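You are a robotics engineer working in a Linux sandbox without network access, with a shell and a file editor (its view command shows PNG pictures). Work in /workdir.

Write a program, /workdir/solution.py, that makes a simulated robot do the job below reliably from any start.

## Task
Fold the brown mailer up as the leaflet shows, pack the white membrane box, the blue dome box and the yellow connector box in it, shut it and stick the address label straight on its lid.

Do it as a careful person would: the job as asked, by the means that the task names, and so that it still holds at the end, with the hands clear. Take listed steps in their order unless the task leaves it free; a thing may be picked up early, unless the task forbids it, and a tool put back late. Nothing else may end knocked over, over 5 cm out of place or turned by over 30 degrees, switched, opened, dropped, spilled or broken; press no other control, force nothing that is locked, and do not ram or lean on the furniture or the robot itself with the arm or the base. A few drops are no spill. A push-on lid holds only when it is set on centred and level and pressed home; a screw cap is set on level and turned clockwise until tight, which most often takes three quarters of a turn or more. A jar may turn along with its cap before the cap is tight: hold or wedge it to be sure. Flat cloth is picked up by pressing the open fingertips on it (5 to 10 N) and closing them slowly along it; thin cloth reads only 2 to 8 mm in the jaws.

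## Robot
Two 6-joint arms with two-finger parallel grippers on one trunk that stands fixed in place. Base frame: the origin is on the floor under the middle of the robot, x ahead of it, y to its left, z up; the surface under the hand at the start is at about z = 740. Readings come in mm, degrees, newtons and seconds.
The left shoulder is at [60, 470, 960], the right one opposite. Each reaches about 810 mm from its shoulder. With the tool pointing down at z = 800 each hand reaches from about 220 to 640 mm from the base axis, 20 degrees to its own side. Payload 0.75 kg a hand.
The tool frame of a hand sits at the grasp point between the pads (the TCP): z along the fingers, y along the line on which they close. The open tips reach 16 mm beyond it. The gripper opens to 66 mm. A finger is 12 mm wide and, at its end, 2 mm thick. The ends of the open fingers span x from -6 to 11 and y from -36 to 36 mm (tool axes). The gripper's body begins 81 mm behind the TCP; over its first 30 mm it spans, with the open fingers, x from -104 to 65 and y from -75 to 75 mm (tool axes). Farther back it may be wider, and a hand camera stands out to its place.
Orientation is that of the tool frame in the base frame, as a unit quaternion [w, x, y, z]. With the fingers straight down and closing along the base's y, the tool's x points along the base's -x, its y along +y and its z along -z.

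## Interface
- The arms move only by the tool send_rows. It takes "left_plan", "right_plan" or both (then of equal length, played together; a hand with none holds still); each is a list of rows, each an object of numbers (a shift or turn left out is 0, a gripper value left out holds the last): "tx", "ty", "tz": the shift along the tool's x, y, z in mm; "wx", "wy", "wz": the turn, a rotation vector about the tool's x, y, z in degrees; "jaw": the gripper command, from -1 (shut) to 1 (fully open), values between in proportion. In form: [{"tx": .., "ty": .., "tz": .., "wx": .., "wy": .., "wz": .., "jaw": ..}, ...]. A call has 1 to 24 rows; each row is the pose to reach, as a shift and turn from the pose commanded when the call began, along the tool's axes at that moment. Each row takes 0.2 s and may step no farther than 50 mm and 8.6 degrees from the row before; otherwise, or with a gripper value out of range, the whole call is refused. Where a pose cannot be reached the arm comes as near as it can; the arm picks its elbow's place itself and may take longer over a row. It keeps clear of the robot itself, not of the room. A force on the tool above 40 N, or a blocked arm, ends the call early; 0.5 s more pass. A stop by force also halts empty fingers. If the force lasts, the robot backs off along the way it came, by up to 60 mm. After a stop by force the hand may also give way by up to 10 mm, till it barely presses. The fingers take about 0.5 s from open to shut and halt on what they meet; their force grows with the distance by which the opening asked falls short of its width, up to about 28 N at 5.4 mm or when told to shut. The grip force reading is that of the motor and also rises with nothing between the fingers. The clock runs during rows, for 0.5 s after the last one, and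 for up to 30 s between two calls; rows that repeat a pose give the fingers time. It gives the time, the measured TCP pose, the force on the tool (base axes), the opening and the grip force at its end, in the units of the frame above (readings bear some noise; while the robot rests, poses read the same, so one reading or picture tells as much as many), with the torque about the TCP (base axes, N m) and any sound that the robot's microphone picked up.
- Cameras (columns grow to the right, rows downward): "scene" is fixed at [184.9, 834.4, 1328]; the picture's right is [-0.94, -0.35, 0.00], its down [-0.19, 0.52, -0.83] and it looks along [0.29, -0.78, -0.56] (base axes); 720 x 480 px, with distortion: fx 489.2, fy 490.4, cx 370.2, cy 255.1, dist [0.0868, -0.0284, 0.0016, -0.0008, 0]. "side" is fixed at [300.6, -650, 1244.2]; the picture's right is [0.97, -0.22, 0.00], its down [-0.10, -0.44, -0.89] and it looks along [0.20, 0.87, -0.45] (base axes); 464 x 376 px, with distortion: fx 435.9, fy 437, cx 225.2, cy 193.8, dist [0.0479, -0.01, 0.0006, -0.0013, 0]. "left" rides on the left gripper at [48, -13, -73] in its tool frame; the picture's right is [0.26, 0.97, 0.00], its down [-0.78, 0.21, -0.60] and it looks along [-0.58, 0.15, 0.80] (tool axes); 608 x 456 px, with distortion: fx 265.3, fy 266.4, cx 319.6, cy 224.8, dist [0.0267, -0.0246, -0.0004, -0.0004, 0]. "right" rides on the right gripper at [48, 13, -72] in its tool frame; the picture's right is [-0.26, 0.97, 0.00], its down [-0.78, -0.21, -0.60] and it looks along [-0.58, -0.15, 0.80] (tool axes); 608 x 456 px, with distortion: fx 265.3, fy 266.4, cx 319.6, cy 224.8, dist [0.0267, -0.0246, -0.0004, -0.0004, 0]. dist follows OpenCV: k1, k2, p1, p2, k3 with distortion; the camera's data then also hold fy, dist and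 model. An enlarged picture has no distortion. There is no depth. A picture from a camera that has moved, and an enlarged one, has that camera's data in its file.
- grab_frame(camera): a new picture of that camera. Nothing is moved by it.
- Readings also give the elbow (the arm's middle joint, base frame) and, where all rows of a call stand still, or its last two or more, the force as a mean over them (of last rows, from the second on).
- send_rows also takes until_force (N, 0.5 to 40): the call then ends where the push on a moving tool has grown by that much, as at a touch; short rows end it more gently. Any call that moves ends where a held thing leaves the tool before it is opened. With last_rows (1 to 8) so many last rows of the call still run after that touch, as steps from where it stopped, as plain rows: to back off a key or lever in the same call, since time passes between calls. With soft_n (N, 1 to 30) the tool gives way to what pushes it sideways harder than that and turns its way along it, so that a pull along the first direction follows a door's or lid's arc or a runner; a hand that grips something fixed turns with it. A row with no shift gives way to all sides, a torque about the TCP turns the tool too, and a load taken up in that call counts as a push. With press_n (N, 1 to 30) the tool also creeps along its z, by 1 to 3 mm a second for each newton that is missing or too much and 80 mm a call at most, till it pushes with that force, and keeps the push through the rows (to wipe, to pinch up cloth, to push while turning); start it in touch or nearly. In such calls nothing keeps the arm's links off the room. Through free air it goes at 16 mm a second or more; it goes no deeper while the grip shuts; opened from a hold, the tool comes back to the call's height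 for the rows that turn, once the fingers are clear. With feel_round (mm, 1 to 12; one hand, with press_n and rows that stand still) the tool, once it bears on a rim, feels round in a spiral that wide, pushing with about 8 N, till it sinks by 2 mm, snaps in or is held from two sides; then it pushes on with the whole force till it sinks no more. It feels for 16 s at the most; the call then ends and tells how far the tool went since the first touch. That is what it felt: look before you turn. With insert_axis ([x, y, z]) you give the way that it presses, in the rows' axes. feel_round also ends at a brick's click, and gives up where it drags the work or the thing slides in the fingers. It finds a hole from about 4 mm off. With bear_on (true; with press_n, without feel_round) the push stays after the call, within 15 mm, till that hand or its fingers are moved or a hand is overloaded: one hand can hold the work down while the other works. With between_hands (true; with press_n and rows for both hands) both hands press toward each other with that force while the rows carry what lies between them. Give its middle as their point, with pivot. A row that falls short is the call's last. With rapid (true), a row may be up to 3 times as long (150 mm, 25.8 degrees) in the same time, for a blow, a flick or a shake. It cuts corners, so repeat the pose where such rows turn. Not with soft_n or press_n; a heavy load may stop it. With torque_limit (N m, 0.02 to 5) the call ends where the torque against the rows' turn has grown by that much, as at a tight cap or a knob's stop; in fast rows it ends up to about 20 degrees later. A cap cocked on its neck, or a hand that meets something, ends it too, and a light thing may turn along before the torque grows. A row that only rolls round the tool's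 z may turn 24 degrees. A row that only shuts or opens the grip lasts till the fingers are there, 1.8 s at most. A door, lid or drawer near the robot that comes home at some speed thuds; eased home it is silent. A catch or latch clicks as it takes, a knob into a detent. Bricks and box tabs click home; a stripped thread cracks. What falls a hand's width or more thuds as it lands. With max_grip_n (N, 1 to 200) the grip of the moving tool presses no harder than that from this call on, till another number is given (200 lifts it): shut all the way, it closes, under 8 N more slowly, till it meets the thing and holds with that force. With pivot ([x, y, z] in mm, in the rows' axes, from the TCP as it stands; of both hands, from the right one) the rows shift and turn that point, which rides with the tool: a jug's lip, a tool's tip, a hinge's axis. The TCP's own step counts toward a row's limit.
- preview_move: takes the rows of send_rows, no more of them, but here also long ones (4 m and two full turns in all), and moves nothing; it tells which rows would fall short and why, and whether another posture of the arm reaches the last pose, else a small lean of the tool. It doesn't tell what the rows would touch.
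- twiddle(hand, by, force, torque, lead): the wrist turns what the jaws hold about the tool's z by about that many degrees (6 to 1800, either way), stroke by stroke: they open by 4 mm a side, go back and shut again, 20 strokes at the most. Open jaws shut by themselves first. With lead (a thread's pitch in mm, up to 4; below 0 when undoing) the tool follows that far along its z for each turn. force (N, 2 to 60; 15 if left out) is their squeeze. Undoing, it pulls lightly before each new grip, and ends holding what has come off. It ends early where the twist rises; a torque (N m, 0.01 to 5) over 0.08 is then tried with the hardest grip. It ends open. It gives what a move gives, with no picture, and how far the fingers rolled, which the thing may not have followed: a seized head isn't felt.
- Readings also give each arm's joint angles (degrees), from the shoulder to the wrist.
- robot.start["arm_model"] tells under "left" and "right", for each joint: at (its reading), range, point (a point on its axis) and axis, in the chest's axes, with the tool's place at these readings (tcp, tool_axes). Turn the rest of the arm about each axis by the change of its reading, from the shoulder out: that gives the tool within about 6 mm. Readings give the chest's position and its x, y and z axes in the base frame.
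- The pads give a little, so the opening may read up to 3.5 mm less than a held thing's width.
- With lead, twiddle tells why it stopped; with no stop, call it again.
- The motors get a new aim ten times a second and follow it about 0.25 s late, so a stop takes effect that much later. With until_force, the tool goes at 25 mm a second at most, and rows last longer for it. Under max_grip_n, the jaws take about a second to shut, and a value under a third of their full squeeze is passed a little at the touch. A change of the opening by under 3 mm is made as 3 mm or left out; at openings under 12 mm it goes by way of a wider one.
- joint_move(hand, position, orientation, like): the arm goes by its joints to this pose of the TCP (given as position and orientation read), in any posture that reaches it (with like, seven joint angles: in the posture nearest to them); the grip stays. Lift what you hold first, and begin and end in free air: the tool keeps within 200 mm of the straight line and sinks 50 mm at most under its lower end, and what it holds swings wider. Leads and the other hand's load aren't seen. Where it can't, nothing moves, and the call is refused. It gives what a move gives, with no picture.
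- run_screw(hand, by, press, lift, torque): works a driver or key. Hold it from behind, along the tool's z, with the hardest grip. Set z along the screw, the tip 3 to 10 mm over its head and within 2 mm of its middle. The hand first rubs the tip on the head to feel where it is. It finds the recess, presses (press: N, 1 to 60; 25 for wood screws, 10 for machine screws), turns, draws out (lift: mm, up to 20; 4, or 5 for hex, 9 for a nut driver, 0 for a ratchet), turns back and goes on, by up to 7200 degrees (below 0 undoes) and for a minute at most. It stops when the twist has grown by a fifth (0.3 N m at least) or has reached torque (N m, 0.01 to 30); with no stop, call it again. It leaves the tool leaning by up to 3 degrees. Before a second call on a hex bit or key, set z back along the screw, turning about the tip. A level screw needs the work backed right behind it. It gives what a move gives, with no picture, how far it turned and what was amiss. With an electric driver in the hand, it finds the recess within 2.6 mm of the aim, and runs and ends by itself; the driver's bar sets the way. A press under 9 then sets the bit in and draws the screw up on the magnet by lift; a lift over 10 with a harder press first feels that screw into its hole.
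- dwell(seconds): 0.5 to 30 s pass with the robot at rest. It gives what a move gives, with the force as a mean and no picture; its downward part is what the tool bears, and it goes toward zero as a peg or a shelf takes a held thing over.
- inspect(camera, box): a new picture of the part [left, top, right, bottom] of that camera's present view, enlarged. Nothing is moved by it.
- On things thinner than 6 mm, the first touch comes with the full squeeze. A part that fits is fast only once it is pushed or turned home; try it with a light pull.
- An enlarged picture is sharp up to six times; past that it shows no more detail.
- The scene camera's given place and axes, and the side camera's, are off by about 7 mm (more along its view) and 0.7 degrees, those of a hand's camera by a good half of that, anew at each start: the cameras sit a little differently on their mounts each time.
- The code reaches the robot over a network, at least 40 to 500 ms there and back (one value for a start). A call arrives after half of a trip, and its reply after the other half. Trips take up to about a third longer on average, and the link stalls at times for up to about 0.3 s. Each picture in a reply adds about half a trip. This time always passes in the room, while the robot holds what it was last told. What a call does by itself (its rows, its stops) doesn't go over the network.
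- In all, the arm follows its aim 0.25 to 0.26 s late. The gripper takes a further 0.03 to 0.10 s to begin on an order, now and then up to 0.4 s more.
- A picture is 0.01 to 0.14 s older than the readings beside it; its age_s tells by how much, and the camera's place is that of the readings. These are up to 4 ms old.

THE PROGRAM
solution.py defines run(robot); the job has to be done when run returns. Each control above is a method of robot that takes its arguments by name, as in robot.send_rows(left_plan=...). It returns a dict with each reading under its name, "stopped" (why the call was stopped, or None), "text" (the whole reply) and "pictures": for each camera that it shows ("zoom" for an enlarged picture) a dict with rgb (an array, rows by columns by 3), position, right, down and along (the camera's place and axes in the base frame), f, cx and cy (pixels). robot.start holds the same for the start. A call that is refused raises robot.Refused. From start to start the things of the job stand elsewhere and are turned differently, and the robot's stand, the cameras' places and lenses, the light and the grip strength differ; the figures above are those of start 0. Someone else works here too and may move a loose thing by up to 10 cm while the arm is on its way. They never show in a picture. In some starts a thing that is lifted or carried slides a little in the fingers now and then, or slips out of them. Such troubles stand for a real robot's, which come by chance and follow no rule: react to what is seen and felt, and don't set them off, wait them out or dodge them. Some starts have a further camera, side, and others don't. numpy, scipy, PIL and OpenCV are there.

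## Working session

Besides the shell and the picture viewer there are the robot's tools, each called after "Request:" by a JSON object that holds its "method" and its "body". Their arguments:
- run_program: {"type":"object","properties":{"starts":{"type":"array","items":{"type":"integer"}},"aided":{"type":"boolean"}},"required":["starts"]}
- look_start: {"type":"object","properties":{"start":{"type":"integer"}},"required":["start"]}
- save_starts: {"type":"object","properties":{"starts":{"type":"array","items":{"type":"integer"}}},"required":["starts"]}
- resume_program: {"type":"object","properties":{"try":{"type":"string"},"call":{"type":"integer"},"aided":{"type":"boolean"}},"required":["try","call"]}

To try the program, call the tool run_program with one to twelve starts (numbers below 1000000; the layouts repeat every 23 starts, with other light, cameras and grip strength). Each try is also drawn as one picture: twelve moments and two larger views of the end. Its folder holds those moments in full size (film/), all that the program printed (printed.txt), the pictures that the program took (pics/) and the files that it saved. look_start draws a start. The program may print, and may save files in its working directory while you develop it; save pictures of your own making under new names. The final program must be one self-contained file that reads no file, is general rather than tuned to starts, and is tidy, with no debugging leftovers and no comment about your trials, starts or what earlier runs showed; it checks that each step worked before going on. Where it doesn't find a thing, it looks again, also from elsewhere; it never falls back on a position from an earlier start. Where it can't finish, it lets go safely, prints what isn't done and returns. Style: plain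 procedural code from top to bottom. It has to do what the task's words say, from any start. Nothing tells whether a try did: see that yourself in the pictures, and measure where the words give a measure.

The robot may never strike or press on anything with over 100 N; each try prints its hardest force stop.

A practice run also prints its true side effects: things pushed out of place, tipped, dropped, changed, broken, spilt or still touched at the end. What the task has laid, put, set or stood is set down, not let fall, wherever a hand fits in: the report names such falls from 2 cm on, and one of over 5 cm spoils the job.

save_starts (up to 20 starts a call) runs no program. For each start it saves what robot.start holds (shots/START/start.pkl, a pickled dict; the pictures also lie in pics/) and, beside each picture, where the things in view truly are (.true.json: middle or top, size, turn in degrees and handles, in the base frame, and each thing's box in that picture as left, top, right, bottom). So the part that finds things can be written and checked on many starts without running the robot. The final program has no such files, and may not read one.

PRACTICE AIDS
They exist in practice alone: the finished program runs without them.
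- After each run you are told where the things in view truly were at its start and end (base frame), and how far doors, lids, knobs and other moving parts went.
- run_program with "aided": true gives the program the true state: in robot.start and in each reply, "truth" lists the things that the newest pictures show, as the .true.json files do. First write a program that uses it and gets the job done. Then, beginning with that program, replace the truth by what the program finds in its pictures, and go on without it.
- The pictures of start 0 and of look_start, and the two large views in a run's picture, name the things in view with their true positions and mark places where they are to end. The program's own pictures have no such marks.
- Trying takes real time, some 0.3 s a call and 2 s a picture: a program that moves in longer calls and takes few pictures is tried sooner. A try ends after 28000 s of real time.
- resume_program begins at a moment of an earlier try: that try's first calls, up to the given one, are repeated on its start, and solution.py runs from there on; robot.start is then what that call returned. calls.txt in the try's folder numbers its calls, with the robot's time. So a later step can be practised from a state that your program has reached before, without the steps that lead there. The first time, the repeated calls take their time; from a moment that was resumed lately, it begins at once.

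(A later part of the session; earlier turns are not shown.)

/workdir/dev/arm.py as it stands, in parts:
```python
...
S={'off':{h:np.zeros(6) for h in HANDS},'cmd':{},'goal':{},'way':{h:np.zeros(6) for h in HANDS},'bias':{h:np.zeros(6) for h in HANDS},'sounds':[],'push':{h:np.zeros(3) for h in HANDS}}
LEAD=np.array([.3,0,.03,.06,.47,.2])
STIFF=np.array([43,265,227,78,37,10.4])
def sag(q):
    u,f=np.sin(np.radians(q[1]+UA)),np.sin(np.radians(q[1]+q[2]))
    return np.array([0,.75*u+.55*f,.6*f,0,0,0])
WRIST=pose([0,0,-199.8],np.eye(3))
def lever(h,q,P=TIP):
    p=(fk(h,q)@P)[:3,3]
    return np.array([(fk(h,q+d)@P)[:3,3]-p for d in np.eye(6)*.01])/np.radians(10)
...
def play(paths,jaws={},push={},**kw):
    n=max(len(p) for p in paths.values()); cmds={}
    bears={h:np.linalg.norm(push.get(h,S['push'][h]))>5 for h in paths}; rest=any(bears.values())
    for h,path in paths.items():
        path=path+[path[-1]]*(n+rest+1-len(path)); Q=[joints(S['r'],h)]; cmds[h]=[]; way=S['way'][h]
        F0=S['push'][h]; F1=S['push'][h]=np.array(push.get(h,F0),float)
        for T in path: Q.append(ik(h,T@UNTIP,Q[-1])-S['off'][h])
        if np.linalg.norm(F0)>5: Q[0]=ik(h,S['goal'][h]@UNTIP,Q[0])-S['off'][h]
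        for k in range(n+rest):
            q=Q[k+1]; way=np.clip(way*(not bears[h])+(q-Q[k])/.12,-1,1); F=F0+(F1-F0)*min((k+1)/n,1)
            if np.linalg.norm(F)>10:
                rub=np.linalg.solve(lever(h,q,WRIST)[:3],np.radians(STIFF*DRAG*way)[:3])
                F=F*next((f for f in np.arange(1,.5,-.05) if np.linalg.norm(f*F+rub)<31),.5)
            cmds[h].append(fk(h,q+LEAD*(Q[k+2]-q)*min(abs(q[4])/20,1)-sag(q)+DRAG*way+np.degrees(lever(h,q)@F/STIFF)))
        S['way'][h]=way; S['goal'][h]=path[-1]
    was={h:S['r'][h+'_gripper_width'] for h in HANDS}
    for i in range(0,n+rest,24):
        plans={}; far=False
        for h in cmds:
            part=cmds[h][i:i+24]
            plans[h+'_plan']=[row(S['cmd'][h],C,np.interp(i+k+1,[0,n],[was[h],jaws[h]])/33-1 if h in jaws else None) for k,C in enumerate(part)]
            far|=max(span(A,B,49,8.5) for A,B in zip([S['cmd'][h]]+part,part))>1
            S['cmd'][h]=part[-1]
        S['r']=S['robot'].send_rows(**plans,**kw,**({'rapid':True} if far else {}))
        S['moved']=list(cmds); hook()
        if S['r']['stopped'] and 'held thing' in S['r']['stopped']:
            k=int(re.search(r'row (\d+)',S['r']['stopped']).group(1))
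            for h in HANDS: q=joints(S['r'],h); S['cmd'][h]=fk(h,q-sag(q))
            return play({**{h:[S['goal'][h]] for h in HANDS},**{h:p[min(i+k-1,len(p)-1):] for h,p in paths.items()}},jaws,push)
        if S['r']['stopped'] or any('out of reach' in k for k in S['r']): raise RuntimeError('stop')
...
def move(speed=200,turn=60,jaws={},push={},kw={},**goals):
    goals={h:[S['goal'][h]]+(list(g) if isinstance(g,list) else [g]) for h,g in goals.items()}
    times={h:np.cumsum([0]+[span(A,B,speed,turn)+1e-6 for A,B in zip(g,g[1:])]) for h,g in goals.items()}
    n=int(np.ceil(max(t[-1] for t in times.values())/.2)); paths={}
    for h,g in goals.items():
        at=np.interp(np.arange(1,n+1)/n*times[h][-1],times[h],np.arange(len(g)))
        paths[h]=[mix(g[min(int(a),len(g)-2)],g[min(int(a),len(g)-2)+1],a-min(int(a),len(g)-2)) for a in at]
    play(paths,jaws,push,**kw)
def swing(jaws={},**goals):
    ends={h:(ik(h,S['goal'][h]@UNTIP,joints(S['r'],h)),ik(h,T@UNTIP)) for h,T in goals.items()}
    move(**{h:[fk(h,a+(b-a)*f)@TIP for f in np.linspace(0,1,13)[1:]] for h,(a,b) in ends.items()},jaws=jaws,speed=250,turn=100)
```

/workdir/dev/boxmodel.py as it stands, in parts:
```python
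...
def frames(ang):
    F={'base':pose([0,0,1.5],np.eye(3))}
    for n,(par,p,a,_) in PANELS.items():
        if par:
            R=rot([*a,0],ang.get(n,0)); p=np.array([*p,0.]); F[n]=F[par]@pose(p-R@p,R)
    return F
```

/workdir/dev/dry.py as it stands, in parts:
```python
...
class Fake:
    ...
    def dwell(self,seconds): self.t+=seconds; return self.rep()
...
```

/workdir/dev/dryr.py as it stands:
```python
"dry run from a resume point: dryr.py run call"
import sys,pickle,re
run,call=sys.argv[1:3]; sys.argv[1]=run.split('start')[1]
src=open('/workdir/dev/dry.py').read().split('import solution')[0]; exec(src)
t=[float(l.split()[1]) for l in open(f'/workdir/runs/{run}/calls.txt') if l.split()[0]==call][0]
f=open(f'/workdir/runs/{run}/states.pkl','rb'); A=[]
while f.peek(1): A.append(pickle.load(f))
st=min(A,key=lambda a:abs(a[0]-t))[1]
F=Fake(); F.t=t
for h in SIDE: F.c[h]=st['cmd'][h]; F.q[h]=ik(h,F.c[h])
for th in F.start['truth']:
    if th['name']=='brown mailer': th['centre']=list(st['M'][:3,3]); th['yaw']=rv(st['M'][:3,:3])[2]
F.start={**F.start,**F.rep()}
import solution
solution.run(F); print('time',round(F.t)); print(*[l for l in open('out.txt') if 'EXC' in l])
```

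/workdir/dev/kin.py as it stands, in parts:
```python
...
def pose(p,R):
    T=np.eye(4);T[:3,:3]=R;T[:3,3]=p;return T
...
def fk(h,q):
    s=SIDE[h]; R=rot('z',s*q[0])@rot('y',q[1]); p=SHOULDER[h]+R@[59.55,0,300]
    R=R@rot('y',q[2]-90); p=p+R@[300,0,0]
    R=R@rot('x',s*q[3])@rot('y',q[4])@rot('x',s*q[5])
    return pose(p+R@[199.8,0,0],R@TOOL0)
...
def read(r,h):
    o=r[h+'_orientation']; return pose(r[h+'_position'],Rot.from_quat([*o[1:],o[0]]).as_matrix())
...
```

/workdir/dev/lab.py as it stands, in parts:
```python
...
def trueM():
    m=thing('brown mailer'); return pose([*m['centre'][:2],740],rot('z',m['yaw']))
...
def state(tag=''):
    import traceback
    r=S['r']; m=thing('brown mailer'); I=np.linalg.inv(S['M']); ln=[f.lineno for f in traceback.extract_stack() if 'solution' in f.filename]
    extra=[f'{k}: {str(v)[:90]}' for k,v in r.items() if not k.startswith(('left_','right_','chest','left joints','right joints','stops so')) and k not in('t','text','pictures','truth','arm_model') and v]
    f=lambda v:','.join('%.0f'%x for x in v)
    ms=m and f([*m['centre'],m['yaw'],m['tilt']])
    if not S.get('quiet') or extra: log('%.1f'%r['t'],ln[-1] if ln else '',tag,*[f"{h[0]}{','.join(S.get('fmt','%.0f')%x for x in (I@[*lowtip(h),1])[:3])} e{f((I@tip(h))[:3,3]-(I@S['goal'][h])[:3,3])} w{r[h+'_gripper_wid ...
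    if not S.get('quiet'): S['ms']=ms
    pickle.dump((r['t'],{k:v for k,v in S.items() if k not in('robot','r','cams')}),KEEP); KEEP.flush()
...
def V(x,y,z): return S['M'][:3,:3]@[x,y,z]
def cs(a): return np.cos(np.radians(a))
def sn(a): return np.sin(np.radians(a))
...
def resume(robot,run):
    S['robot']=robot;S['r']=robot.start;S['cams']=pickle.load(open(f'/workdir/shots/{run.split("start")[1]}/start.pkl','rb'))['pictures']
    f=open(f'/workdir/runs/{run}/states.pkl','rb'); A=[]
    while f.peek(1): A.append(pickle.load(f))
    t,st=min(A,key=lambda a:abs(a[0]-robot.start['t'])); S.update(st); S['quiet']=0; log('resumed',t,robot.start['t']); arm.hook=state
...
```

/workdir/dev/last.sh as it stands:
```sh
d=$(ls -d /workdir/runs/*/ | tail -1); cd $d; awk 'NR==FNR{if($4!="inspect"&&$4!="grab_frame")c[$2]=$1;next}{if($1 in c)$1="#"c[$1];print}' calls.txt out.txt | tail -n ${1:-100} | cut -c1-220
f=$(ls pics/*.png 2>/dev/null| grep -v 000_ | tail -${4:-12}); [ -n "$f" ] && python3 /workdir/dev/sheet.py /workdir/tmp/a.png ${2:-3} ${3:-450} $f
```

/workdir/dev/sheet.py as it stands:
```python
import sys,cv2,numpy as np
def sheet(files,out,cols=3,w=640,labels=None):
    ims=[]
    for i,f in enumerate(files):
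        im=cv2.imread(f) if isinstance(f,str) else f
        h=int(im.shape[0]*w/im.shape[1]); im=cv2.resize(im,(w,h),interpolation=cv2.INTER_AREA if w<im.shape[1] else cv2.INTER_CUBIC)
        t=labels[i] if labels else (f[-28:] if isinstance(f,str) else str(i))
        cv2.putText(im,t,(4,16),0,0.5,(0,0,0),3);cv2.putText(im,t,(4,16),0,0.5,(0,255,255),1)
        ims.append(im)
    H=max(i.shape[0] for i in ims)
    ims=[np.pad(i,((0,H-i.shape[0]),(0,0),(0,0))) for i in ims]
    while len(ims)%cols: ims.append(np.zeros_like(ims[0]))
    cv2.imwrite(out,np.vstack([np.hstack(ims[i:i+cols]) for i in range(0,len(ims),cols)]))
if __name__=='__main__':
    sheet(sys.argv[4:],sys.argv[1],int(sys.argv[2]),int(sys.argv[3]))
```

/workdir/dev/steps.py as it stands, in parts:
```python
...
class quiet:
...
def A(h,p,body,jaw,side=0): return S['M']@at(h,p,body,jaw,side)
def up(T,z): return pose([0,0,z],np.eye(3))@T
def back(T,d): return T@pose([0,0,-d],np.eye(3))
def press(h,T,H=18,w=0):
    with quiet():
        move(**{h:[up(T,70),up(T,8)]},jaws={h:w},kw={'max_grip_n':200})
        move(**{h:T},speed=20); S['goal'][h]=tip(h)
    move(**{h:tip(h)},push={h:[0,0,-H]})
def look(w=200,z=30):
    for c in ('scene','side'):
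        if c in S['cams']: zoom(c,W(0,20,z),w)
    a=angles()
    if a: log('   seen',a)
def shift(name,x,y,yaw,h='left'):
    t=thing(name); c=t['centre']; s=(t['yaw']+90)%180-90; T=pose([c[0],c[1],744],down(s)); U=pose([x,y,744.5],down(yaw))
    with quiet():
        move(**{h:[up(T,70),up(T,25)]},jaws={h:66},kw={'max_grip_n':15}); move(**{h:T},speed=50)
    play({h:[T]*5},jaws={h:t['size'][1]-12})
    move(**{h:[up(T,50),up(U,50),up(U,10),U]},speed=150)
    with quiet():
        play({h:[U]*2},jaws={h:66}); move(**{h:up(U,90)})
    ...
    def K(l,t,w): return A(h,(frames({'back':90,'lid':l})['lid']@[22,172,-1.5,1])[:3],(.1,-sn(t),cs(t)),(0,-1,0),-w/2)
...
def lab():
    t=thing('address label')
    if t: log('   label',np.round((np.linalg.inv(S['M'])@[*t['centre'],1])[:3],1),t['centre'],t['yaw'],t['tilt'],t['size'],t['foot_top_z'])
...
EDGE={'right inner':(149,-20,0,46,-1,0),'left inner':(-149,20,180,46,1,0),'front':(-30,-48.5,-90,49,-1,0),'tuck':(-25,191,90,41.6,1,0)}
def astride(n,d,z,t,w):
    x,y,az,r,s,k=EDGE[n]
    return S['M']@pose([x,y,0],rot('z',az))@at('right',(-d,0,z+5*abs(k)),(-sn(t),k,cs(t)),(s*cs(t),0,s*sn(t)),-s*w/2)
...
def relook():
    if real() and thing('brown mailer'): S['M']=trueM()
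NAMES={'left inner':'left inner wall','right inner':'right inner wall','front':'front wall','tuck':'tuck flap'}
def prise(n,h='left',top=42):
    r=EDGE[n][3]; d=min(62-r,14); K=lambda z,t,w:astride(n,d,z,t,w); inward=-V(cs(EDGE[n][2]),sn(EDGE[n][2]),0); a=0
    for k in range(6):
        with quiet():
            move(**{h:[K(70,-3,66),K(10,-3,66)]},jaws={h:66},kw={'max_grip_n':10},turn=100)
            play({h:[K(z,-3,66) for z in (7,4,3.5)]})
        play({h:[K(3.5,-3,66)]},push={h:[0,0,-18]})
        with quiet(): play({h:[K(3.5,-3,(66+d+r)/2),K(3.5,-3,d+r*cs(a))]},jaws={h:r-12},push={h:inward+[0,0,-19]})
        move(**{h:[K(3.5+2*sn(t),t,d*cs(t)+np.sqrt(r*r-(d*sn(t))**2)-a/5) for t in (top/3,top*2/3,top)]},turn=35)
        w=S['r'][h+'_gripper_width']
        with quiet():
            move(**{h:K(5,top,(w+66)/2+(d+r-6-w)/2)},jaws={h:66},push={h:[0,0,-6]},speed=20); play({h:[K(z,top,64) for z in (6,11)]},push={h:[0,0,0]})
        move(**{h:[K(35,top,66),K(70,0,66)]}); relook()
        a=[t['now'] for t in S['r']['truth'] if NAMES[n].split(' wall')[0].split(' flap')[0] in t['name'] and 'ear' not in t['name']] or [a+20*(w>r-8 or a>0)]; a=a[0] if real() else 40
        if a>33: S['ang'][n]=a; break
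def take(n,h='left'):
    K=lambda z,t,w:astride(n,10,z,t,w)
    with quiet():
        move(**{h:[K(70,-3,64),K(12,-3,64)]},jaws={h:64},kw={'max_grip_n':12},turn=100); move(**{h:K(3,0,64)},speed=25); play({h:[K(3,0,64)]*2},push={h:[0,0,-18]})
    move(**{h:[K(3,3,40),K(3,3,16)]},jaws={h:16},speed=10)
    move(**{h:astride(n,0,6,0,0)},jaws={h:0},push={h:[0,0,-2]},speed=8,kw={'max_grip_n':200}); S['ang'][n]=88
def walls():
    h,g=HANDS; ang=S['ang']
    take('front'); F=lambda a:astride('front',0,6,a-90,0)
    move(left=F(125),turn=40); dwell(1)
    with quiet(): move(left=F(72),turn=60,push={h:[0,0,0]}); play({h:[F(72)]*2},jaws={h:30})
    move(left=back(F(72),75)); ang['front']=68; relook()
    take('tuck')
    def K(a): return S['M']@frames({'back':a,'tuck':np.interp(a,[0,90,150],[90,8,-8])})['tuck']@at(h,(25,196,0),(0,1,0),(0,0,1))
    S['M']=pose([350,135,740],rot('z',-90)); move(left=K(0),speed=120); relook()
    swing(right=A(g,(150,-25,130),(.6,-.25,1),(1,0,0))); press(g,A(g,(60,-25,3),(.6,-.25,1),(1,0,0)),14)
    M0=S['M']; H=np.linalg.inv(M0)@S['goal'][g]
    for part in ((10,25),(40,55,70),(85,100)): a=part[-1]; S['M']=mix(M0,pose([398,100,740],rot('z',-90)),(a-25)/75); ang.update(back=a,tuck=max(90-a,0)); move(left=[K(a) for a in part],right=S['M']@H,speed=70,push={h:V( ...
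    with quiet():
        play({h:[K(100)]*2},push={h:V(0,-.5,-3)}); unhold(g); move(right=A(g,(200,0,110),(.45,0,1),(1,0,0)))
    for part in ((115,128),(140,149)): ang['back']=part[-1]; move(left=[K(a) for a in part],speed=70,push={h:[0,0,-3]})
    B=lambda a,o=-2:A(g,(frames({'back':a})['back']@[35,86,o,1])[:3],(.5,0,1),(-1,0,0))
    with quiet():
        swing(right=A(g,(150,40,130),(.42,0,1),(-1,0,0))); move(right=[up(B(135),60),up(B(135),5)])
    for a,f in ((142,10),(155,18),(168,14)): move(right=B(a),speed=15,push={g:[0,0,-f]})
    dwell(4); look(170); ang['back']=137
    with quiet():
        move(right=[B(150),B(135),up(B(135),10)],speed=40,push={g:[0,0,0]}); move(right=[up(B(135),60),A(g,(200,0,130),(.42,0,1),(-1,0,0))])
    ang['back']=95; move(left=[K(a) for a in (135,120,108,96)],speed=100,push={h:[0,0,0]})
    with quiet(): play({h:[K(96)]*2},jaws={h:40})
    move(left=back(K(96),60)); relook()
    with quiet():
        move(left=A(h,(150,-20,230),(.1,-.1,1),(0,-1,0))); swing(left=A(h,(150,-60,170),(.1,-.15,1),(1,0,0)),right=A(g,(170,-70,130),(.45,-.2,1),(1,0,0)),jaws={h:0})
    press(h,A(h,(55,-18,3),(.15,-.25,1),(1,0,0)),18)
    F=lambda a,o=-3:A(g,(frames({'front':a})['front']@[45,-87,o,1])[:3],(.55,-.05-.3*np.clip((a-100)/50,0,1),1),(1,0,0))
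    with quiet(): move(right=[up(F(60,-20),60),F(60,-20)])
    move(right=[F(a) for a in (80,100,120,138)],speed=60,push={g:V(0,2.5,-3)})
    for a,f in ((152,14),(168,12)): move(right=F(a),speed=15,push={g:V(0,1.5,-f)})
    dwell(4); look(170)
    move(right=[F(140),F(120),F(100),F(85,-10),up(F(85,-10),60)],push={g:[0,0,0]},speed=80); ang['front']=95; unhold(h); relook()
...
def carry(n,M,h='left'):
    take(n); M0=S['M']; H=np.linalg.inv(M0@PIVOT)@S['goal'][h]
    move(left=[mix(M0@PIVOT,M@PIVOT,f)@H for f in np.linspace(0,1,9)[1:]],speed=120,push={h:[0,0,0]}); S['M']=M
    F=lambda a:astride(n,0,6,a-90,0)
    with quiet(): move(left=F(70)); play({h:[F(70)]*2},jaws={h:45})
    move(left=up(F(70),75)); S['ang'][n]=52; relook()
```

```bash
cd /workdir; python3 - <<'E'
s=open('dev/arm.py').read()
a=s.index("            if np.linalg.norm(F)>10:"); b=s.index("            cmds[h].append(fk(h,q+LEAD")
s=s[:a]+s[b:]
s=s.replace("STIFF=np.array([43,265,227,78,37,10.4])","STIFF=np.array([62,231,244,89,124,20])").replace("[0,.75*u+.55*f,.6*f,0,0,0]","[0,.75*u+.55*f,.6*f,0,0,0]+np.degrees(lever('left',q)[:,2]*[0,0,0,-3,-3,0]/STIFF)").replace("LEAD=np.array([.3,0,.03,.06,.47,.2])","LEAD=np.zeros(6)")
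open('dev/arm.py','w').write(s)
s=open('dev/steps.py').read()
old=s[s.index("def prise("):s.index("        a=[t['now']")]
new='''def prise(n,h='left',top=42):
    r=EDGE[n][3]; d=min(62-r,14); K=lambda z,t,w,s=0:astride(n,d+s,z,t,w); inward=-V(cs(EDGE[n][2]),sn(EDGE[n][2]),0); a=0
    for k in range(4):
        with quiet():
            move(**{h:[K(70,-3,66),K(10,-3,66)]},jaws={h:66},kw={'max_grip_n':14},turn=100)
            play({h:[K(z,-3,66) for z in (7,4,3.5)]}); play({h:[K(3.5,-3,66)]},push={h:[0,0,-20]})
        play({h:[K(3.5,-2,(66+d+r)/2),K(3.5,-1,d+r*cs(a))]},jaws={h:r-3-a/2},push={h:3*inward+[0,0,-23]})
        move(**{h:[K(3.5+2*sn(t),t,d*cs(t)+np.sqrt(r*r-(d*sn(t))**2)-a/5,t/5) for t in (top/3,top*2/3,top)]},turn=35)
        w=S['r'][h+'_gripper_width']
        with quiet(): play({h:[K(z,top,w+(66-w)*f,8) for z,f in ((5,.4),(6,.7),(7,.9),(10,1))]},jaws={h:66},push={h:[0,0,0]})
        move(**{h:[K(35,top,66),K(70,0,66)]}); relook()
'''
s=s.replace(old,new)
open('dev/steps.py','w').write(s)
s=open('dev/lab.py').read()
s=s.replace("[0])[-1:])}\"","[0])[-3*(abs(np.array(r.get(h+'_contact_force',[0]))).max()>6) or -1:])}\"")
open('dev/lab.py','w').write(s)
E
grep -n "def sag" -A3 dev/arm.py
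cat > solution.py <<'E'
import sys
sys.path.insert(0,'/workdir/dev')
from steps import *
@safe
def run(robot):
    resume(robot,'080_start12'); S['M']=trueM()
    for n in ('tuck','front','right inner'): prise(n)
    look()
E
python3 dev/dryr.py 080_start12 61 | grep -v 168.0
```

```text
9:def sag(q):
10-    u,f=np.sin(np.radians(q[1]+UA)),np.sin(np.radians(q[1]+q[2]))
11-    return np.array([0,.75*u+.55*f,.6*f,0,0,0]+np.degrees(lever('left',q)[:,2]*[0,0,0,-3,-3,0]/STIFF))
12-WRIST=pose([0,0,-199.8],np.eye(3))
time 121
```

Request:
{"method": "resume_program", "body": {"try": "080_start12", "call": 61, "aided": true}}

```text
start 12: the program ran to its end; ended at 131 s after 29 calls; force stops 0; side effects: none; picture: runs/083_start12/film.png
truly, at the start (base frame, mm): brown mailer middle [395.0, 18.0, 741.0], turned -88.0 degrees; white membrane box middle [310.0, 208.0, 748.0], turned -102.0 degrees; brown mailer inside top [399.0, 18.0, 743.0], turned -88.0 degrees; blue dome box middle [494.0, 276.0, 748.0], turned -14.0 degrees; yellow connector box middle [623.0, 177.0, 748.0], turned -95.0 degrees; address label middle [299.0, -358.0, 815.0], turned -80.0 degrees; brown mailer right front ear middle [328.0, -95.0, 741.0], turned to -0.0 degrees (shut 90.0, open 0.0); brown mailer right outer wall middle [400.0, -100.0, 741.0], turned to -0.0 degrees (shut 90.0, open 0.0); brown mailer right wall top middle [401.0, -128.0, 741.0], turned to 0.0 degrees (shut 90.0, open 0.0); brown mailer right inner wall middle [402.0, -155.0, 741.0], turned to 0.0 degrees (shut 90.0, open 0.0); brown mailer front wall middle [322.0, 15.0, 741.0], turned to 0.0 degrees (shut 90.0, open 0.0); brown mailer right back ear middle [471.0, -90.0, 741.0],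 turned to 0.0 degrees (shut 90.0, open 0.0); brown mailer back wall middle [468.0, 21.0, 741.0], turned to -0.0 degrees (shut 90.0, open 0.0); brown mailer left inner wall middle [388.0, 191.0, 741.0], turned to 0.0 degrees (shut 90.0, open 0.0); brown mailer left wall top middle [389.0, 164.0, 741.0], turned to 0.0 degrees (shut 90.0, open 0.0); brown mailer right lid wing middle [544.0, -76.0, 741.0], turned to 0.0 degrees (shut 90.0, open 0.0)
truly, at the end (base frame, mm): brown mailer middle [288.0, 186.0, 742.0], turned -84.0 degrees; white membrane box middle [320.0, 432.0, 748.0], turned 180.0 degrees; brown mailer inside top [292.0, 187.0, 743.0], turned -84.0 degrees; blue dome box middle [447.0, 428.0, 748.0], turned 0.0 degrees; yellow connector box middle [628.0, 175.0, 748.0], turned -94.0 degrees; address label middle [299.0, -358.0, 815.0], turned -80.0 degrees; brown mailer front wall middle [216.0, 179.0, 742.0], turned to 0.5 degrees (shut 90.0, open 0.0); brown mailer left front ear middle [206.0, 289.0, 742.0], turned to 0.1 degrees (shut 90.0, open 0.0); brown mailer left outer wall middle [276.0, 304.0, 742.0], turned to 0.1 degrees (shut 90.0, open 0.0); brown mailer back wall middle [361.0, 194.0, 742.0], turned to 0.0 degrees (shut 90.0, open 0.0); brown mailer left wall top middle [273.0, 332.0, 742.0], turned to 1.0 degrees (shut 90.0, open 0.0); brown mailer right front ear middle [229.0, 69.0, 742.0], turned to 0.5 degrees (shut 90.0, open 0.0); brown mailer left inner wall middle [271.0, 352.0, 758.0], turned to 42.8 degrees (shut 90.0, open 0.0); brown mailer right outer wall middle [301.0, 69.0, 742.0], turned to 0.1 degrees (shut 90.0, open 0.0); brown mailer left back ear middle [348.0, 304.0, 742.0], turned to 0.7 degrees (shut 90.0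, open 0.0); brown mailer right wall top middle [304.0, 41.0, 742.0], turned to 0.4 degrees (shut 90.0, open 0.0)
truly, parts that move: brown mailer right front ear turns from 90 (shut) to 0 (open) degrees: -0 at the start, -0 to 0.5 on the way, 0.5 at the end; brown mailer right outer wall turns from 90 (shut) to 0 (open) degrees: -0 at the start, -0 to 0.1 on the way, 0.1 at the end; brown mailer right wall top turns from 90 (shut) to 0 (open) degrees: 0 at the start, 0 to 0.4 on the way, 0.4 at the end; brown mailer right inner wall turns from 90 (shut) to 0 (open) degrees: 0 at the start, 0 to 0 on the way, 0 at the end; brown mailer front wall turns from 90 (shut) to 0 (open) degrees: 0 at the start, 0 to 0.5 on the way, 0.5 at the end; brown mailer right back ear turns from 90 (shut) to 0 (open) degrees: 0 at the start, 0 to 0.7 on the way, 0.7 at the end; brown mailer back wall turns from 90 (shut) to 0 (open) degrees: -0 at the start, -0.3 to 0.2 on the way, 0 at the end; brown mailer left inner wall turns from 90 (shut) to 0 (open) degrees: 0 at the start, 0 to 82.8 on the way, 42.8 at the end
```

```bash
cd /workdir; sh dev/last.sh 120 3 450 6
```

```text
resumed 88.2 88.2
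#65 7 l-24,207,3 e1,2,0 w52/14 F8,-3,26 tf=2
#66 7 l-27,173,5 e-2,-2,-5 w35/0 F4,-1,19 337,195,742,-89,0
#68 7 l-26,211,70 e-1,1,0 w66/0 F0 334,195,742,-89,0
#72 7 l-27,208,3 e-2,3,0 w50/14 F9,-3,25
#73 7 l-29,173,5 e-5,-2,-6 w34/0 F4,1,20 322,190,742,-87,0 tf=17
#75 7 l-25,211,70 e-0,1,-0 w66/0 F-0 317,190,742,-87,0
#79 7 l-26,206,3 e-1,2,0 w50/14 F9,-3,25 318,190,742,-87,0
#80 7 l-29,175,5 e-4,3,-3 w37/20 F8,0,23 302,187,742,-85,0 tf=62
#82 7 l-26,211,71 e-1,1,1 w66/0 F1 298,187,742,-85,0 tf=31
#86 7 l-25,197,3 e0,-5,-0 w32/8 F-1,2,33 299,188,742,-85,0 tf=55
#87 7 l-28,174,5 e-3,-3,-8 w21/0 F4,-2,17 294,186,742,-84,0 tf=109
#89 7 l-26,211,71 e-1,1,1 w66/0 F1 288,186,742,-84,0 tf=54
#90 7 l-30,-57,60 e-0,12,52 w66/0 F-0 liw=43 left hand out of reach, approached as far as the arm can: row 8 (row 8: the arm would meet the robot's body; short by 21.0 mm and 1.0 degrees)
EXC  RuntimeError('stop')
```

```bash
cd /workdir; python3 - <<'E'
s=open('dev/steps.py').read()
s=s.replace("kw={'max_grip_n':14},turn=100","kw={'max_grip_n':17 if n in ('front','tuck') else 12},turn=100").replace("[K(3.5,-2,(66+d+r)/2),K(3.5,-1,d+r*cs(a))]","[K(3.5,-3,(66+d+r)/2),K(3.5,-3.5,d+r*cs(a))]").replace("-a/5,t/5) for t in (top/3,top*2/3,top)]},turn=35)","-a/5,t/10) for t in (top/3,top*2/3,top)]},turn=42)").replace("w+(66-w)*f,8)","w+(66-w)*f,4)").replace("if a>33","if a>29").replace("3*inward+[0,0,-23]","2*inward+[0,0,-24]")
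open('dev/steps.py','w').write(s)
E
cat > solution.py <<'E'
import sys
sys.path.insert(0,'/workdir/dev')
from steps import *
@safe
def run(robot):
    resume(robot,'080_start12'); S['M']=trueM()
    for n in ('front','right inner','tuck'): prise(n)
    walls(); look()
E
python3 dev/dryr.py 080_start12 61 | grep -v 168.0
```

```text
line | [8, 215] | left joint-[ 33.0  60.0  48.0  -0.0  72.0 -57.0] 20
line | [8, 217] | left rail-tuck -4
line | [8, 227] | right cam-lid 5
time 210
```

Request:
{"method": "resume_program", "body": {"try": "080_start12", "call": 61, "aided": true}}

```text
start 12: the program ran to its end; ended at 161 s after 52 calls; force stops 0; side effects: pk box is still touched; picture: runs/084_start12/film.png
truly, at the start (base frame, mm): brown mailer middle [395.0, 18.0, 741.0], turned -88.0 degrees; white membrane box middle [310.0, 208.0, 748.0], turned -102.0 degrees; brown mailer inside top [399.0, 18.0, 743.0], turned -88.0 degrees; blue dome box middle [494.0, 276.0, 748.0], turned -14.0 degrees; yellow connector box middle [623.0, 177.0, 748.0], turned -95.0 degrees; address label middle [299.0, -358.0, 815.0], turned -80.0 degrees; brown mailer right front ear middle [328.0, -95.0, 741.0], turned to -0.0 degrees (shut 90.0, open 0.0); brown mailer right outer wall middle [400.0, -100.0, 741.0], turned to -0.0 degrees (shut 90.0, open 0.0); brown mailer right wall top middle [401.0, -128.0, 741.0], turned to 0.0 degrees (shut 90.0, open 0.0); brown mailer right inner wall middle [402.0, -155.0, 741.0], turned to 0.0 degrees (shut 90.0, open 0.0); brown mailer front wall middle [322.0, 15.0, 741.0], turned to 0.0 degrees (shut 90.0, open 0.0); brown mailer right back ear middle [471.0, -90.0, 741.0], turned to 0.0 degrees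 (shut 90.0, open 0.0); brown mailer back wall middle [468.0, 21.0, 741.0], turned to -0.0 degrees (shut 90.0, open 0.0); brown mailer left inner wall middle [388.0, 191.0, 741.0], turned to 0.0 degrees (shut 90.0, open 0.0); brown mailer left wall top middle [389.0, 164.0, 741.0], turned to 0.0 degrees (shut 90.0, open 0.0); brown mailer right lid wing middle [544.0, -76.0, 741.0], turned to 0.0 degrees (shut 90.0, open 0.0)
truly, at the end (base frame, mm): brown mailer middle [323.0, 203.0, 741.0], turned -88.0 degrees; white membrane box middle [320.0, 432.0, 748.0], turned 180.0 degrees; brown mailer inside top [327.0, 203.0, 743.0], turned -88.0 degrees; blue dome box middle [447.0, 428.0, 748.0], turned 0.0 degrees; yellow connector box middle [628.0, 175.0, 748.0], turned -94.0 degrees; address label middle [299.0, -358.0, 815.0], turned -80.0 degrees; brown mailer front wall middle [257.0, 201.0, 759.0], turned to 44.9 degrees (shut 90.0, open 0.0); brown mailer left front ear middle [254.0, 311.0, 758.0], turned to 0.1 degrees (shut 90.0, open 0.0); brown mailer left outer wall middle [319.0, 321.0, 742.0], turned to 0.0 degrees (shut 90.0, open 0.0); brown mailer right front ear middle [262.0, 90.0, 758.0], turned to 0.4 degrees (shut 90.0, open 0.0); brown mailer left wall top middle [318.0, 349.0, 742.0], turned to 0.7 degrees (shut 90.0, open 0.0); brown mailer back wall middle [396.0, 206.0, 742.0], turned to 0.0 degrees (shut 90.0, open 0.0); brown mailer left inner wall middle [317.0, 369.0, 758.0], turned to 42.4 degrees (shut 90.0, open 0.0); brown mailer right outer wall middle [327.0, 85.0, 742.0], turned to 0.1 degrees (shut 90.0, open 0.0); brown mailer left back ear middle [390.0, 316.0, 742.0], turned to 0.7 degrees (shut 90.0, open 0.0); brown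 mailer right wall top middle [328.0, 57.0, 742.0], turned to -1.1 degrees (shut 90.0, open 0.0)
truly, parts that move: brown mailer right front ear turns from 90 (shut) to 0 (open) degrees: -0 at the start, -0 to 0.6 on the way, 0.4 at the end; brown mailer right outer wall turns from 90 (shut) to 0 (open) degrees: -0 at the start, -2.2 to 0.7 on the way, 0.1 at the end; brown mailer right wall top turns from 90 (shut) to 0 (open) degrees: 0 at the start, -1.2 to 1.3 on the way, -1.1 at the end; brown mailer right inner wall turns from 90 (shut) to 0 (open) degrees: 0 at the start, 0 to 74.5 on the way, 34.1 at the end; brown mailer front wall turns from 90 (shut) to 0 (open) degrees: 0 at the start, 0 to 93.9 on the way, 44.9 at the end; brown mailer right back ear turns from 90 (shut) to 0 (open) degrees: 0 at the start, 0 to 0.7 on the way, 0.7 at the end; brown mailer back wall turns from 90 (shut) to 0 (open) degrees: -0 at the start, -0.3 to -0 on the way, 0 at the end; brown mailer left inner wall turns from 90 (shut) to 0 (open) degrees: 0 at the start, 0 to 44 on the way, 42.4 at the end
```

```bash
cd /workdir; sh dev/last.sh 120 3 450 6
```

```text
resumed 88.2 88.2
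#65 7 l-31,-71,2 e-1,-4,0 w58/15 F-7,3,34 341,195,741,-90,0
#66 7 l-30,-44,5 e0,-7,-5 w42/0 F-9,2,16 348,195,742,-91,0 fw=19
#68 7 l-29,-68,71 e1,0,1 w66/0 F-1 356,194,742,-91,0
#72 7 l-30,-68,2 e-0,-3,-0 w53/15 F-4,-0,31 353,194,741,-91,0 fw=23 liw=43
#73 7 l-29,-42,5 e1,-4,-7 w35/0 F-5,1,14 fw=94
#75 7 l-28,-69,70 e2,-1,0 w66/0 F-2 360,193,742,-91,0 fw=46
#79 7 l169,-21,1 e4,-1,-0 w57/12 F1,-6,23 360,190,742,-91,0
#80 7 l137,-25,4 e3,-6,-4 w46/7 F3,-8,17 363,201,742,-94,0 riw=47 rwt=1
#82 7 l170,-22,70 e2,-2,0 w66/0 F1 364,208,742,-94,0 riw=20 rwt=-0
#86 7 l166,-21,1 e2,-1,-1 w53/10 F1,-4,23 362,206,742,-93,0
#87 7 l140,-25,5 e5,-6,-4 w39/9 F1,-9,19 366,211,742,-96,0 riw=74
#89 7 l169,-20,71 e1,-0,1 w66/0 F1 363,210,742,-94,0 riw=34
#93 7 l-25,208,3 e-0,3,1 w52/16 F6,-1,23 365,210,742,-94,0
#94 7 l-27,177,5 e-2,-1,-4 w38/0 F4,-1,23 358,208,742,-92,0 tf=11
#96 7 l-26,212,71 e-1,2,1 w66/0 F-1 354,209,742,-92,0
#100 7 l-24,208,3 e1,4,1 w50/15 F11,-3,24 355,210,742,-93,0
#101 7 l-28,176,5 e-3,-1,-3 w39/16 F2,1,23 340,205,742,-90,0 tf=54
#103 7 l-26,211,71 e-1,1,1 w66/0 F-0 337,206,742,-90,0 tf=23
#107 7 l-25,207,3 e-0,3,1 w47/11 F12,-4,25 339,207,742,-90,0
#108 7 l-28,177,5 e-4,0,-4 w34/16 F4,1,24 325,202,742,-88,0 tf=70
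#110 7 l-26,211,71 e-1,1,1 w66/0 F0 323,203,742,-88,0 tf=32
#113 8 l-31,-72,3 e-1,-2,0 w66/0 F-3,4,10 323,203,741,-88,0 left hand out of reach, approached as far as the arm can: row 2 (row 2: the arm would meet the robot's body; short by 7.0 mm and 1.0 degrees)
EXC  RuntimeError('stop')
```

```bash
cd /workdir; python3 - <<'E'
s=open('dev/steps.py').read()
s=s.replace("2*inward+[0,0,-24]","2*inward+[0,0,-20]").replace("for t in (top/3,top*2/3,top)]},turn=42)","for t in (top/3,top*2/3,top)]},turn=42,push={h:2*inward+[0,0,-25]})")
s=s.replace("V(0,-1.3*sn(a)+cs(a),1.3*cs(a)+sn(a))","1.4*V(0,-1.3*sn(a)+cs(a),1.3*cs(a)+sn(a))").replace("V(0,2.5,-3)","V(0,3.5,-3)")
open('dev/steps.py','w').write(s)
E
cat > solution.py <<'E'
import sys
sys.path.insert(0,'/workdir/dev')
from steps import *
@safe
def run(robot):
    resume(robot,'084_start12'); S['M']=trueM()
    carry('left inner',pose([352,200,740],rot('z',-90)))
    walls(); look()
E
python3 dev/dryr.py 084_start12 110 | grep -v 168.0
```

```text
line | [8, 215] | left joint-[ 33.0  60.0  48.0  -0.0  72.0 -57.0] 20
line | [8, 217] | left rail-tuck -4
line | [8, 227] | right cam-lid 5
time 259
```

Request:
{"method": "resume_program", "body": {"try": "084_start12", "call": 110, "aided": true}}

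```text
start 12: the program ran to its end; ended at 160 s after 2 calls; force stops 1, the hardest at 49 N; side effects: pk membrane is still touched; picture: runs/085_start12/film.png
truly, at the start (base frame, mm): brown mailer middle [395.0, 18.0, 741.0], turned -88.0 degrees; white membrane box middle [310.0, 208.0, 748.0], turned -102.0 degrees; brown mailer inside top [399.0, 18.0, 743.0], turned -88.0 degrees; blue dome box middle [494.0, 276.0, 748.0], turned -14.0 degrees; yellow connector box middle [623.0, 177.0, 748.0], turned -95.0 degrees; address label middle [299.0, -358.0, 815.0], turned -80.0 degrees; brown mailer right front ear middle [328.0, -95.0, 741.0], turned to -0.0 degrees (shut 90.0, open 0.0); brown mailer right outer wall middle [400.0, -100.0, 741.0], turned to -0.0 degrees (shut 90.0, open 0.0); brown mailer right wall top middle [401.0, -128.0, 741.0], turned to 0.0 degrees (shut 90.0, open 0.0); brown mailer right inner wall middle [402.0, -155.0, 741.0], turned to 0.0 degrees (shut 90.0, open 0.0); brown mailer front wall middle [322.0, 15.0, 741.0], turned to 0.0 degrees (shut 90.0, open 0.0); brown mailer right back ear middle [471.0, -90.0, 741.0], turned to 0.0 degrees (shut 90.0, open 0.0); brown mailer back wall middle [468.0, 21.0, 741.0], turned to -0.0 degrees (shut 90.0, open 0.0); brown mailer left inner wall middle [388.0, 191.0, 741.0], turned to 0.0 degrees (shut 90.0, open 0.0); brown mailer left wall top middle [389.0, 164.0, 741.0], turned to 0.0 degrees (shut 90.0, open 0.0); brown mailer right lid wing middle [544.0, -76.0, 741.0], turned to 0.0 degrees (shut 90.0, open 0.0)
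truly, at the end (base frame, mm): brown mailer middle [323.0, 203.0, 742.0], turned -88.0 degrees; white membrane box middle [322.0, 432.0, 748.0], turned -180.0 degrees; brown mailer inside top [327.0, 203.0, 743.0], turned -88.0 degrees; blue dome box middle [447.0, 428.0, 748.0], turned 0.0 degrees; yellow connector box middle [628.0, 175.0, 748.0], turned -94.0 degrees; address label middle [299.0, -358.0, 815.0], turned -80.0 degrees; brown mailer left inner wall middle [317.0, 369.0, 758.0], turned to 42.4 degrees (shut 90.0, open 0.0); brown mailer left wall top middle [318.0, 349.0, 742.0], turned to 0.7 degrees (shut 90.0, open 0.0); brown mailer left outer wall middle [319.0, 321.0, 742.0], turned to 0.0 degrees (shut 90.0, open 0.0); brown mailer left back ear middle [390.0, 316.0, 742.0], turned to 0.7 degrees (shut 90.0, open 0.0); brown mailer left front ear middle [254.0, 311.0, 758.0], turned to 0.1 degrees (shut 90.0, open 0.0); brown mailer left lid wing middle [464.0, 307.0, 742.0], turned to 1.2 degrees (shut 90.0, open 0.0); brown mailer back wall middle [396.0, 206.0, 742.0], turned to -0.1 degrees (shut 90.0, open 0.0); brown mailer front wall middle [257.0, 201.0, 759.0], turned to 44.9 degrees (shut 90.0, open 0.0); eight keycap middle [424.0, 556.0, 753.0], turned -90.0 degrees; brown mailer lid middle [467.0, 208.0, 742.0], turned to -0.0 degrees (shut 90.0, open 0.0)
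truly, parts that move: brown mailer right front ear turns from 90 (shut) to 0 (open) degrees: -0 at the start, -0 to 0.6 on the way, 0.4 at the end; brown mailer right outer wall turns from 90 (shut) to 0 (open) degrees: -0 at the start, -2.2 to 0.7 on the way, 0.6 at the end; brown mailer right wall top turns from 90 (shut) to 0 (open) degrees: 0 at the start, -1.2 to 1.3 on the way, -1.2 at the end; brown mailer right inner wall turns from 90 (shut) to 0 (open) degrees: 0 at the start, 0 to 74.5 on the way, 34.1 at the end; brown mailer front wall turns from 90 (shut) to 0 (open) degrees: 0 at the start, 0 to 93.9 on the way, 44.9 at the end; brown mailer right back ear turns from 90 (shut) to 0 (open) degrees: 0 at the start, 0 to 0.7 on the way, 0.7 at the end; brown mailer back wall turns from 90 (shut) to 0 (open) degrees: -0 at the start, -0.3 to -0 on the way, -0.1 at the end; brown mailer left inner wall turns from 90 (shut) to 0 (open) degrees: 0 at the start, 0 to 44 on the way, 42.4 at the end
```

```bash
cd /workdir; sh dev/last.sh 120 3 450 6
```

```text
resumed 157.1 157.1
#112 7 l-171,21,18 e-0,1,15 w66/0 F-1,1,10 stopped: stopped in row 2 (left hand): the force on the tool passed its limit at 49 N (the readings stopped in row 2 (left hand): the force on the tool passed its limit at 49 N 
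EXC  RuntimeError('stop')
```

```bash
cd /workdir; cat > solution.py <<'E'
import sys
sys.path.insert(0,'/workdir/dev')
from steps import *
@safe
def run(robot):
    resume(robot,'084_start12'); S['M']=trueM()
    shift('white membrane box',550,440,0)
    carry('left inner',pose([352,200,740],rot('z',-90)))
    walls(); look()
E
python3 dev/dryr.py 084_start12 110 | grep -v 168.0
```

```text
line | [9, 215] | left joint-[ 33.0  60.0  48.0  -0.0  72.0 -57.0] 20
line | [9, 217] | left rail-tuck -4
line | [9, 227] | right cam-lid 5
time 272
```

Request:
{"method": "resume_program", "body": {"try": "084_start12", "call": 110, "aided": true}}

```text
start 12: the program ran to its end; ended at 254 s after 60 calls; force stops 0; side effects: none; picture: runs/086_start12/film.png
truly, at the start (base frame, mm): brown mailer middle [395.0, 18.0, 741.0], turned -88.0 degrees; white membrane box middle [310.0, 208.0, 748.0], turned -102.0 degrees; brown mailer inside top [399.0, 18.0, 743.0], turned -88.0 degrees; blue dome box middle [494.0, 276.0, 748.0], turned -14.0 degrees; yellow connector box middle [623.0, 177.0, 748.0], turned -95.0 degrees; address label middle [299.0, -358.0, 815.0], turned -80.0 degrees; brown mailer right front ear middle [328.0, -95.0, 741.0], turned to -0.0 degrees (shut 90.0, open 0.0); brown mailer right outer wall middle [400.0, -100.0, 741.0], turned to -0.0 degrees (shut 90.0, open 0.0); brown mailer right wall top middle [401.0, -128.0, 741.0], turned to 0.0 degrees (shut 90.0, open 0.0); brown mailer right inner wall middle [402.0, -155.0, 741.0], turned to 0.0 degrees (shut 90.0, open 0.0); brown mailer front wall middle [322.0, 15.0, 741.0], turned to 0.0 degrees (shut 90.0, open 0.0); brown mailer right back ear middle [471.0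, -90.0, 741.0], turned to 0.0 degrees (shut 90.0, open 0.0); brown mailer back wall middle [468.0, 21.0, 741.0], turned to -0.0 degrees (shut 90.0, open 0.0); brown mailer left inner wall middle [388.0, 191.0, 741.0], turned to 0.0 degrees (shut 90.0, open 0.0); brown mailer left wall top middle [389.0, 164.0, 741.0], turned to 0.0 degrees (shut 90.0, open 0.0); brown mailer right lid wing middle [544.0, -76.0, 741.0], turned to 0.0 degrees (shut 90.0, open 0.0)
truly, at the end (base frame, mm): brown mailer middle [305.0, 98.0, 741.0], turned -89.0 degrees; white membrane box middle [546.0, 442.0, 748.0], turned 180.0 degrees; brown mailer inside top [309.0, 98.0, 743.0], turned -89.0 degrees; blue dome box middle [447.0, 428.0, 748.0], turned 0.0 degrees; yellow connector box middle [628.0, 175.0, 748.0], turned -94.0 degrees; address label middle [299.0, -358.0, 815.0], turned -80.0 degrees; brown mailer left front ear middle [244.0, 208.0, 762.0], turned to 1.0 degrees (shut 90.0, open 0.0); brown mailer front wall middle [245.0, 97.0, 763.0], turned to 62.0 degrees (shut 90.0, open 0.0); brown mailer left outer wall middle [303.0, 216.0, 742.0], turned to 0.0 degrees (shut 90.0, open 0.0); brown mailer left wall top middle [303.0, 244.0, 742.0], turned to 0.8 degrees (shut 90.0, open 0.0); brown mailer left inner wall middle [303.0, 264.0, 758.0], turned to 44.2 degrees (shut 90.0, open 0.0); brown mailer left back ear middle [374.0, 210.0, 749.0], turned to 0.9 degrees (shut 90.0, open 0.0); brown mailer back wall middle [377.0, 99.0, 749.0], turned to 18.7 degrees (shut 90.0, open 0.0); brown mailer right front ear middle [248.0, -14.0, 762.0], turned to 0.4 degrees (shut 90.0, open 0.0); brown mailer right inner wall middle [308.0, -71.0, 755.0], turned to 33.5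 degrees (shut 90.0, open 0.0); brown mailer left lid wing middle [424.0, 199.0, 797.0], turned to 1.0 degrees (shut 90.0, open 0.0)
truly, parts that move: brown mailer right front ear turns from 90 (shut) to 0 (open) degrees: -0 at the start, -0 to 0.4 on the way, 0.4 at the end; brown mailer right outer wall turns from 90 (shut) to 0 (open) degrees: -0 at the start, -0 to 2.7 on the way, 0.3 at the end; brown mailer right wall top turns from 90 (shut) to 0 (open) degrees: 0 at the start, -1 to 0 on the way, -0.9 at the end; brown mailer right inner wall turns from 90 (shut) to 0 (open) degrees: 0 at the start, 0 to 33.6 on the way, 33.5 at the end; brown mailer front wall turns from 90 (shut) to 0 (open) degrees: 0 at the start, 0 to 115.6 on the way, 62 at the end; brown mailer right back ear turns from 90 (shut) to 0 (open) degrees: 0 at the start, 0 to 0.8 on the way, 0.8 at the end; brown mailer back wall turns from 90 (shut) to 0 (open) degrees: -0 at the start, -0.1 to 82 on the way, 18.7 at the end; brown mailer left inner wall turns from 90 (shut) to 0 (open) degrees: 0 at the start, 0 to 82.7 on the way, 44.2 at the end
```

```bash
cd /workdir; sh dev/last.sh 120 3 450 6
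```

```text
resumed 157.1 157.1
#113 7 l-229,6,4 e0,1,-0 w55/14 F2 325,194,742,-88,0 liw=33 lwt=-1
#114 7 l-230,232,5 e-1,-3,0 w55/13 F3
#120 8 l-147,22,4 e-0,2,1 w16/0 F1,1,21 326,194,742,-88,0 liw=72 lwt=1
#121 8 l-150,18,5 e-1,-2,-1 w2/20 F-2 321,203,742,-89,0 liw=83 lwt=6
#122 8 l-144,53,6 e0,-1,-0 w2/20 F2 352,200,742,-90,0 liw=81 lwt=7
#125 8 l-171,20,73 e-1,-0,-0 w45/0 F-2 350,194,742,-90,0 liw=44 lwt=1
#129 9 l-28,-49,4 e2,-3,0 w16/1 F-2,-0,21 349,194,741,-90,0 fw=81
#130 9 l-30,-50,5 e-0,-1,-1 w2/20 F-0 350,196,742,-91,1 fw=87
#131 9 l-27,-46,9 e3,1,3 w2/20 F-4,2,9 352,194,744,-90,3 bw=3 fw=115
#132 9 dwell l-27,-46,8 e3,1,3 w2/20 F-3,2,7
#135 9 l-30,-87,72 e0,-1,-1 w30/0 F-2 351,198,742,-90,0 bw=0 fw=62
#139 9 l-26,190,4 e-1,1,1 w18/4 F1,0,21 tf=77
#140 9 l-25,189,5 e-0,-2,-1 w2/20 F2 350,198,742,-90,0 tf=88
#141 9 l-23,187,6 e2,-4,-0 w2/20 F2 347,135,742,-91,0
#142 9 r150,-24,130 e-0,1,-0 w0/16 F1
#145 9 r59,-23,3 e-0,0,-1 w0/16 F2,1,14 347,135,741,-91,0
#146 9 l-27,178,65 e-2,0,-2 w2/20 F8,-6,-3 r59,-23,4 e-1,0,0 w0/16 F-1,-2,18 347,135,744,-91,3 bw=14 l=10 tf=65
#147 9 l-30,102,142 e-5,6,1 w2/20 F8,-3,-0 r42,-52,7 e-18,-29,4 w0/16 F-5,5,15 353,128,752,-95,12 bw=36 row=3 tf=37
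#148 9 l-30,26,147 e-5,5,0 w4/20 F6,-1,1 r38,-62,4 e-21,-39,-0 w0/16 F-8,3,16 369,114,743,-99,1 bw=81 l=9 tf=17
#153 9 l-27,-36,120 e-2,7,3 w2/20 F6 236,98,742,-89,0 bw=52 fw=76 l=5 rlw=-1 tf=68
#154 9 l-28,-60,91 e-3,18,14 w2/20 F8,-2,18 217,100,742,-90,0 bw=0 fw=102 l=74 tf=70
#157 9 r43,16,7 e8,-4,-19 w0/15 F2
#158 9 r46,12,-1 e11,-3,-20 w0/16 F-2,-2,13
#159 9 r46,12,-1 e11,0,-12 w0/15 F-5,-9,15 217,100,742,-90,1
#160 9 dwell r46,12,-1 e11,0,-12 w0/16 F-4,-8,14
#165 9 l-26,32,147 e-1,0,-1 w2/20 F-1 316,99,755,-90,16 bw=19 l=36 row=0 tf=31
#167 9 l-25,-2,203 e0,-2,1 w40/0 F-2 305,98,741,-89,0 l=39 tf=36
#170 9 l-58,-21,17 e-3,-3,6 w0/15 F2 fw=62 left hand out of reach, approached as far as the arm can: row 6 (row 6: the arm would meet the robot's body; short by 8.0 mm and 0.0 degrees)
EXC  RuntimeError('stop')
```

```bash
cd /workdir; python3 - <<'E'
s=open('dev/steps.py').read()
a=s.index("def walls():"); b=s.index("    B=lambda a,o=-2:")
s=s[:a]+'''def walls0():
    h,g=HANDS; ang=S['ang']
    take('front'); F=lambda a:astride('front',0,6,a-90,0)
    move(left=F(128),turn=40); dwell(1)
    with quiet(): move(left=F(72),turn=60,push={h:[0,0,0]}); play({h:[F(72)]*2},jaws={h:30})
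    move(left=back(F(72),75)); ang['front']=65; relook()
    take('tuck')
    S['M']=pose([350,135,740],rot('z',-90)); move(left=astride('tuck',0,6,0,0),speed=120); relook()
def walls():
    h,g=HANDS; ang=S['ang']
    def K(a): return S['M']@frames({'back':a,'tuck':np.interp(a,[0,90,150],[90,8,-8])})['tuck']@at(h,(25,195,0),(0,1,0),(0,0,1))
    swing(right=A(g,(150,-25,130),(.7,-.2,1),(1,0,0))); press(g,A(g,(72,-25,3),(.7,-.2,1),(1,0,0)),18)
    for part in ((10,25),(40,55,70),(85,100),(110,120)): a=part[-1]; ang.update(back=a,tuck=max(90-a,0)); move(left=[K(a) for a in part],speed=70,push={h:V(0,-2*sn(a),2*cs(a)-2)})
    with quiet():
        play({h:[K(120)],g:[up(S['goal'][g],z) for z in (2,8)]},push={h:V(0,0,-3),g:[0,0,0]}); move(right=A(g,(170,-25,110),(.6,-.1,1),(1,0,0)))
    M0=S['M']
    for part in ((128,135),(142,149)): ang['back']=part[-1]; S['M']=mix(M0,pose([398,100,740],rot('z',-90)),(part[-1]-128)/21); move(left=[K(a) for a in part],speed=70,push={h:[0,0,-3]})
    relook()
'''+s[b:]
open('dev/steps.py','w').write(s)
E
cat > solution.py <<'E'
import sys
sys.path.insert(0,'/workdir/dev')
from steps import *
@safe
def run(robot):
    resume(robot,'086_start12'); S['M']=trueM()
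    walls(); look()
E
python3 dev/dryr.py 086_start12 141 | grep -v 168.0
```

```text
line | [7, 217] | right rail-right inner 7
line | [7, 218] | left rail-tuck 2 | right rail-right inner 3
line | [7, 218] | right rail-right wing 1
line | [7, 220] | right rail-tuck 0
line | [7, 230] | right cam-lid 5
time 268
```

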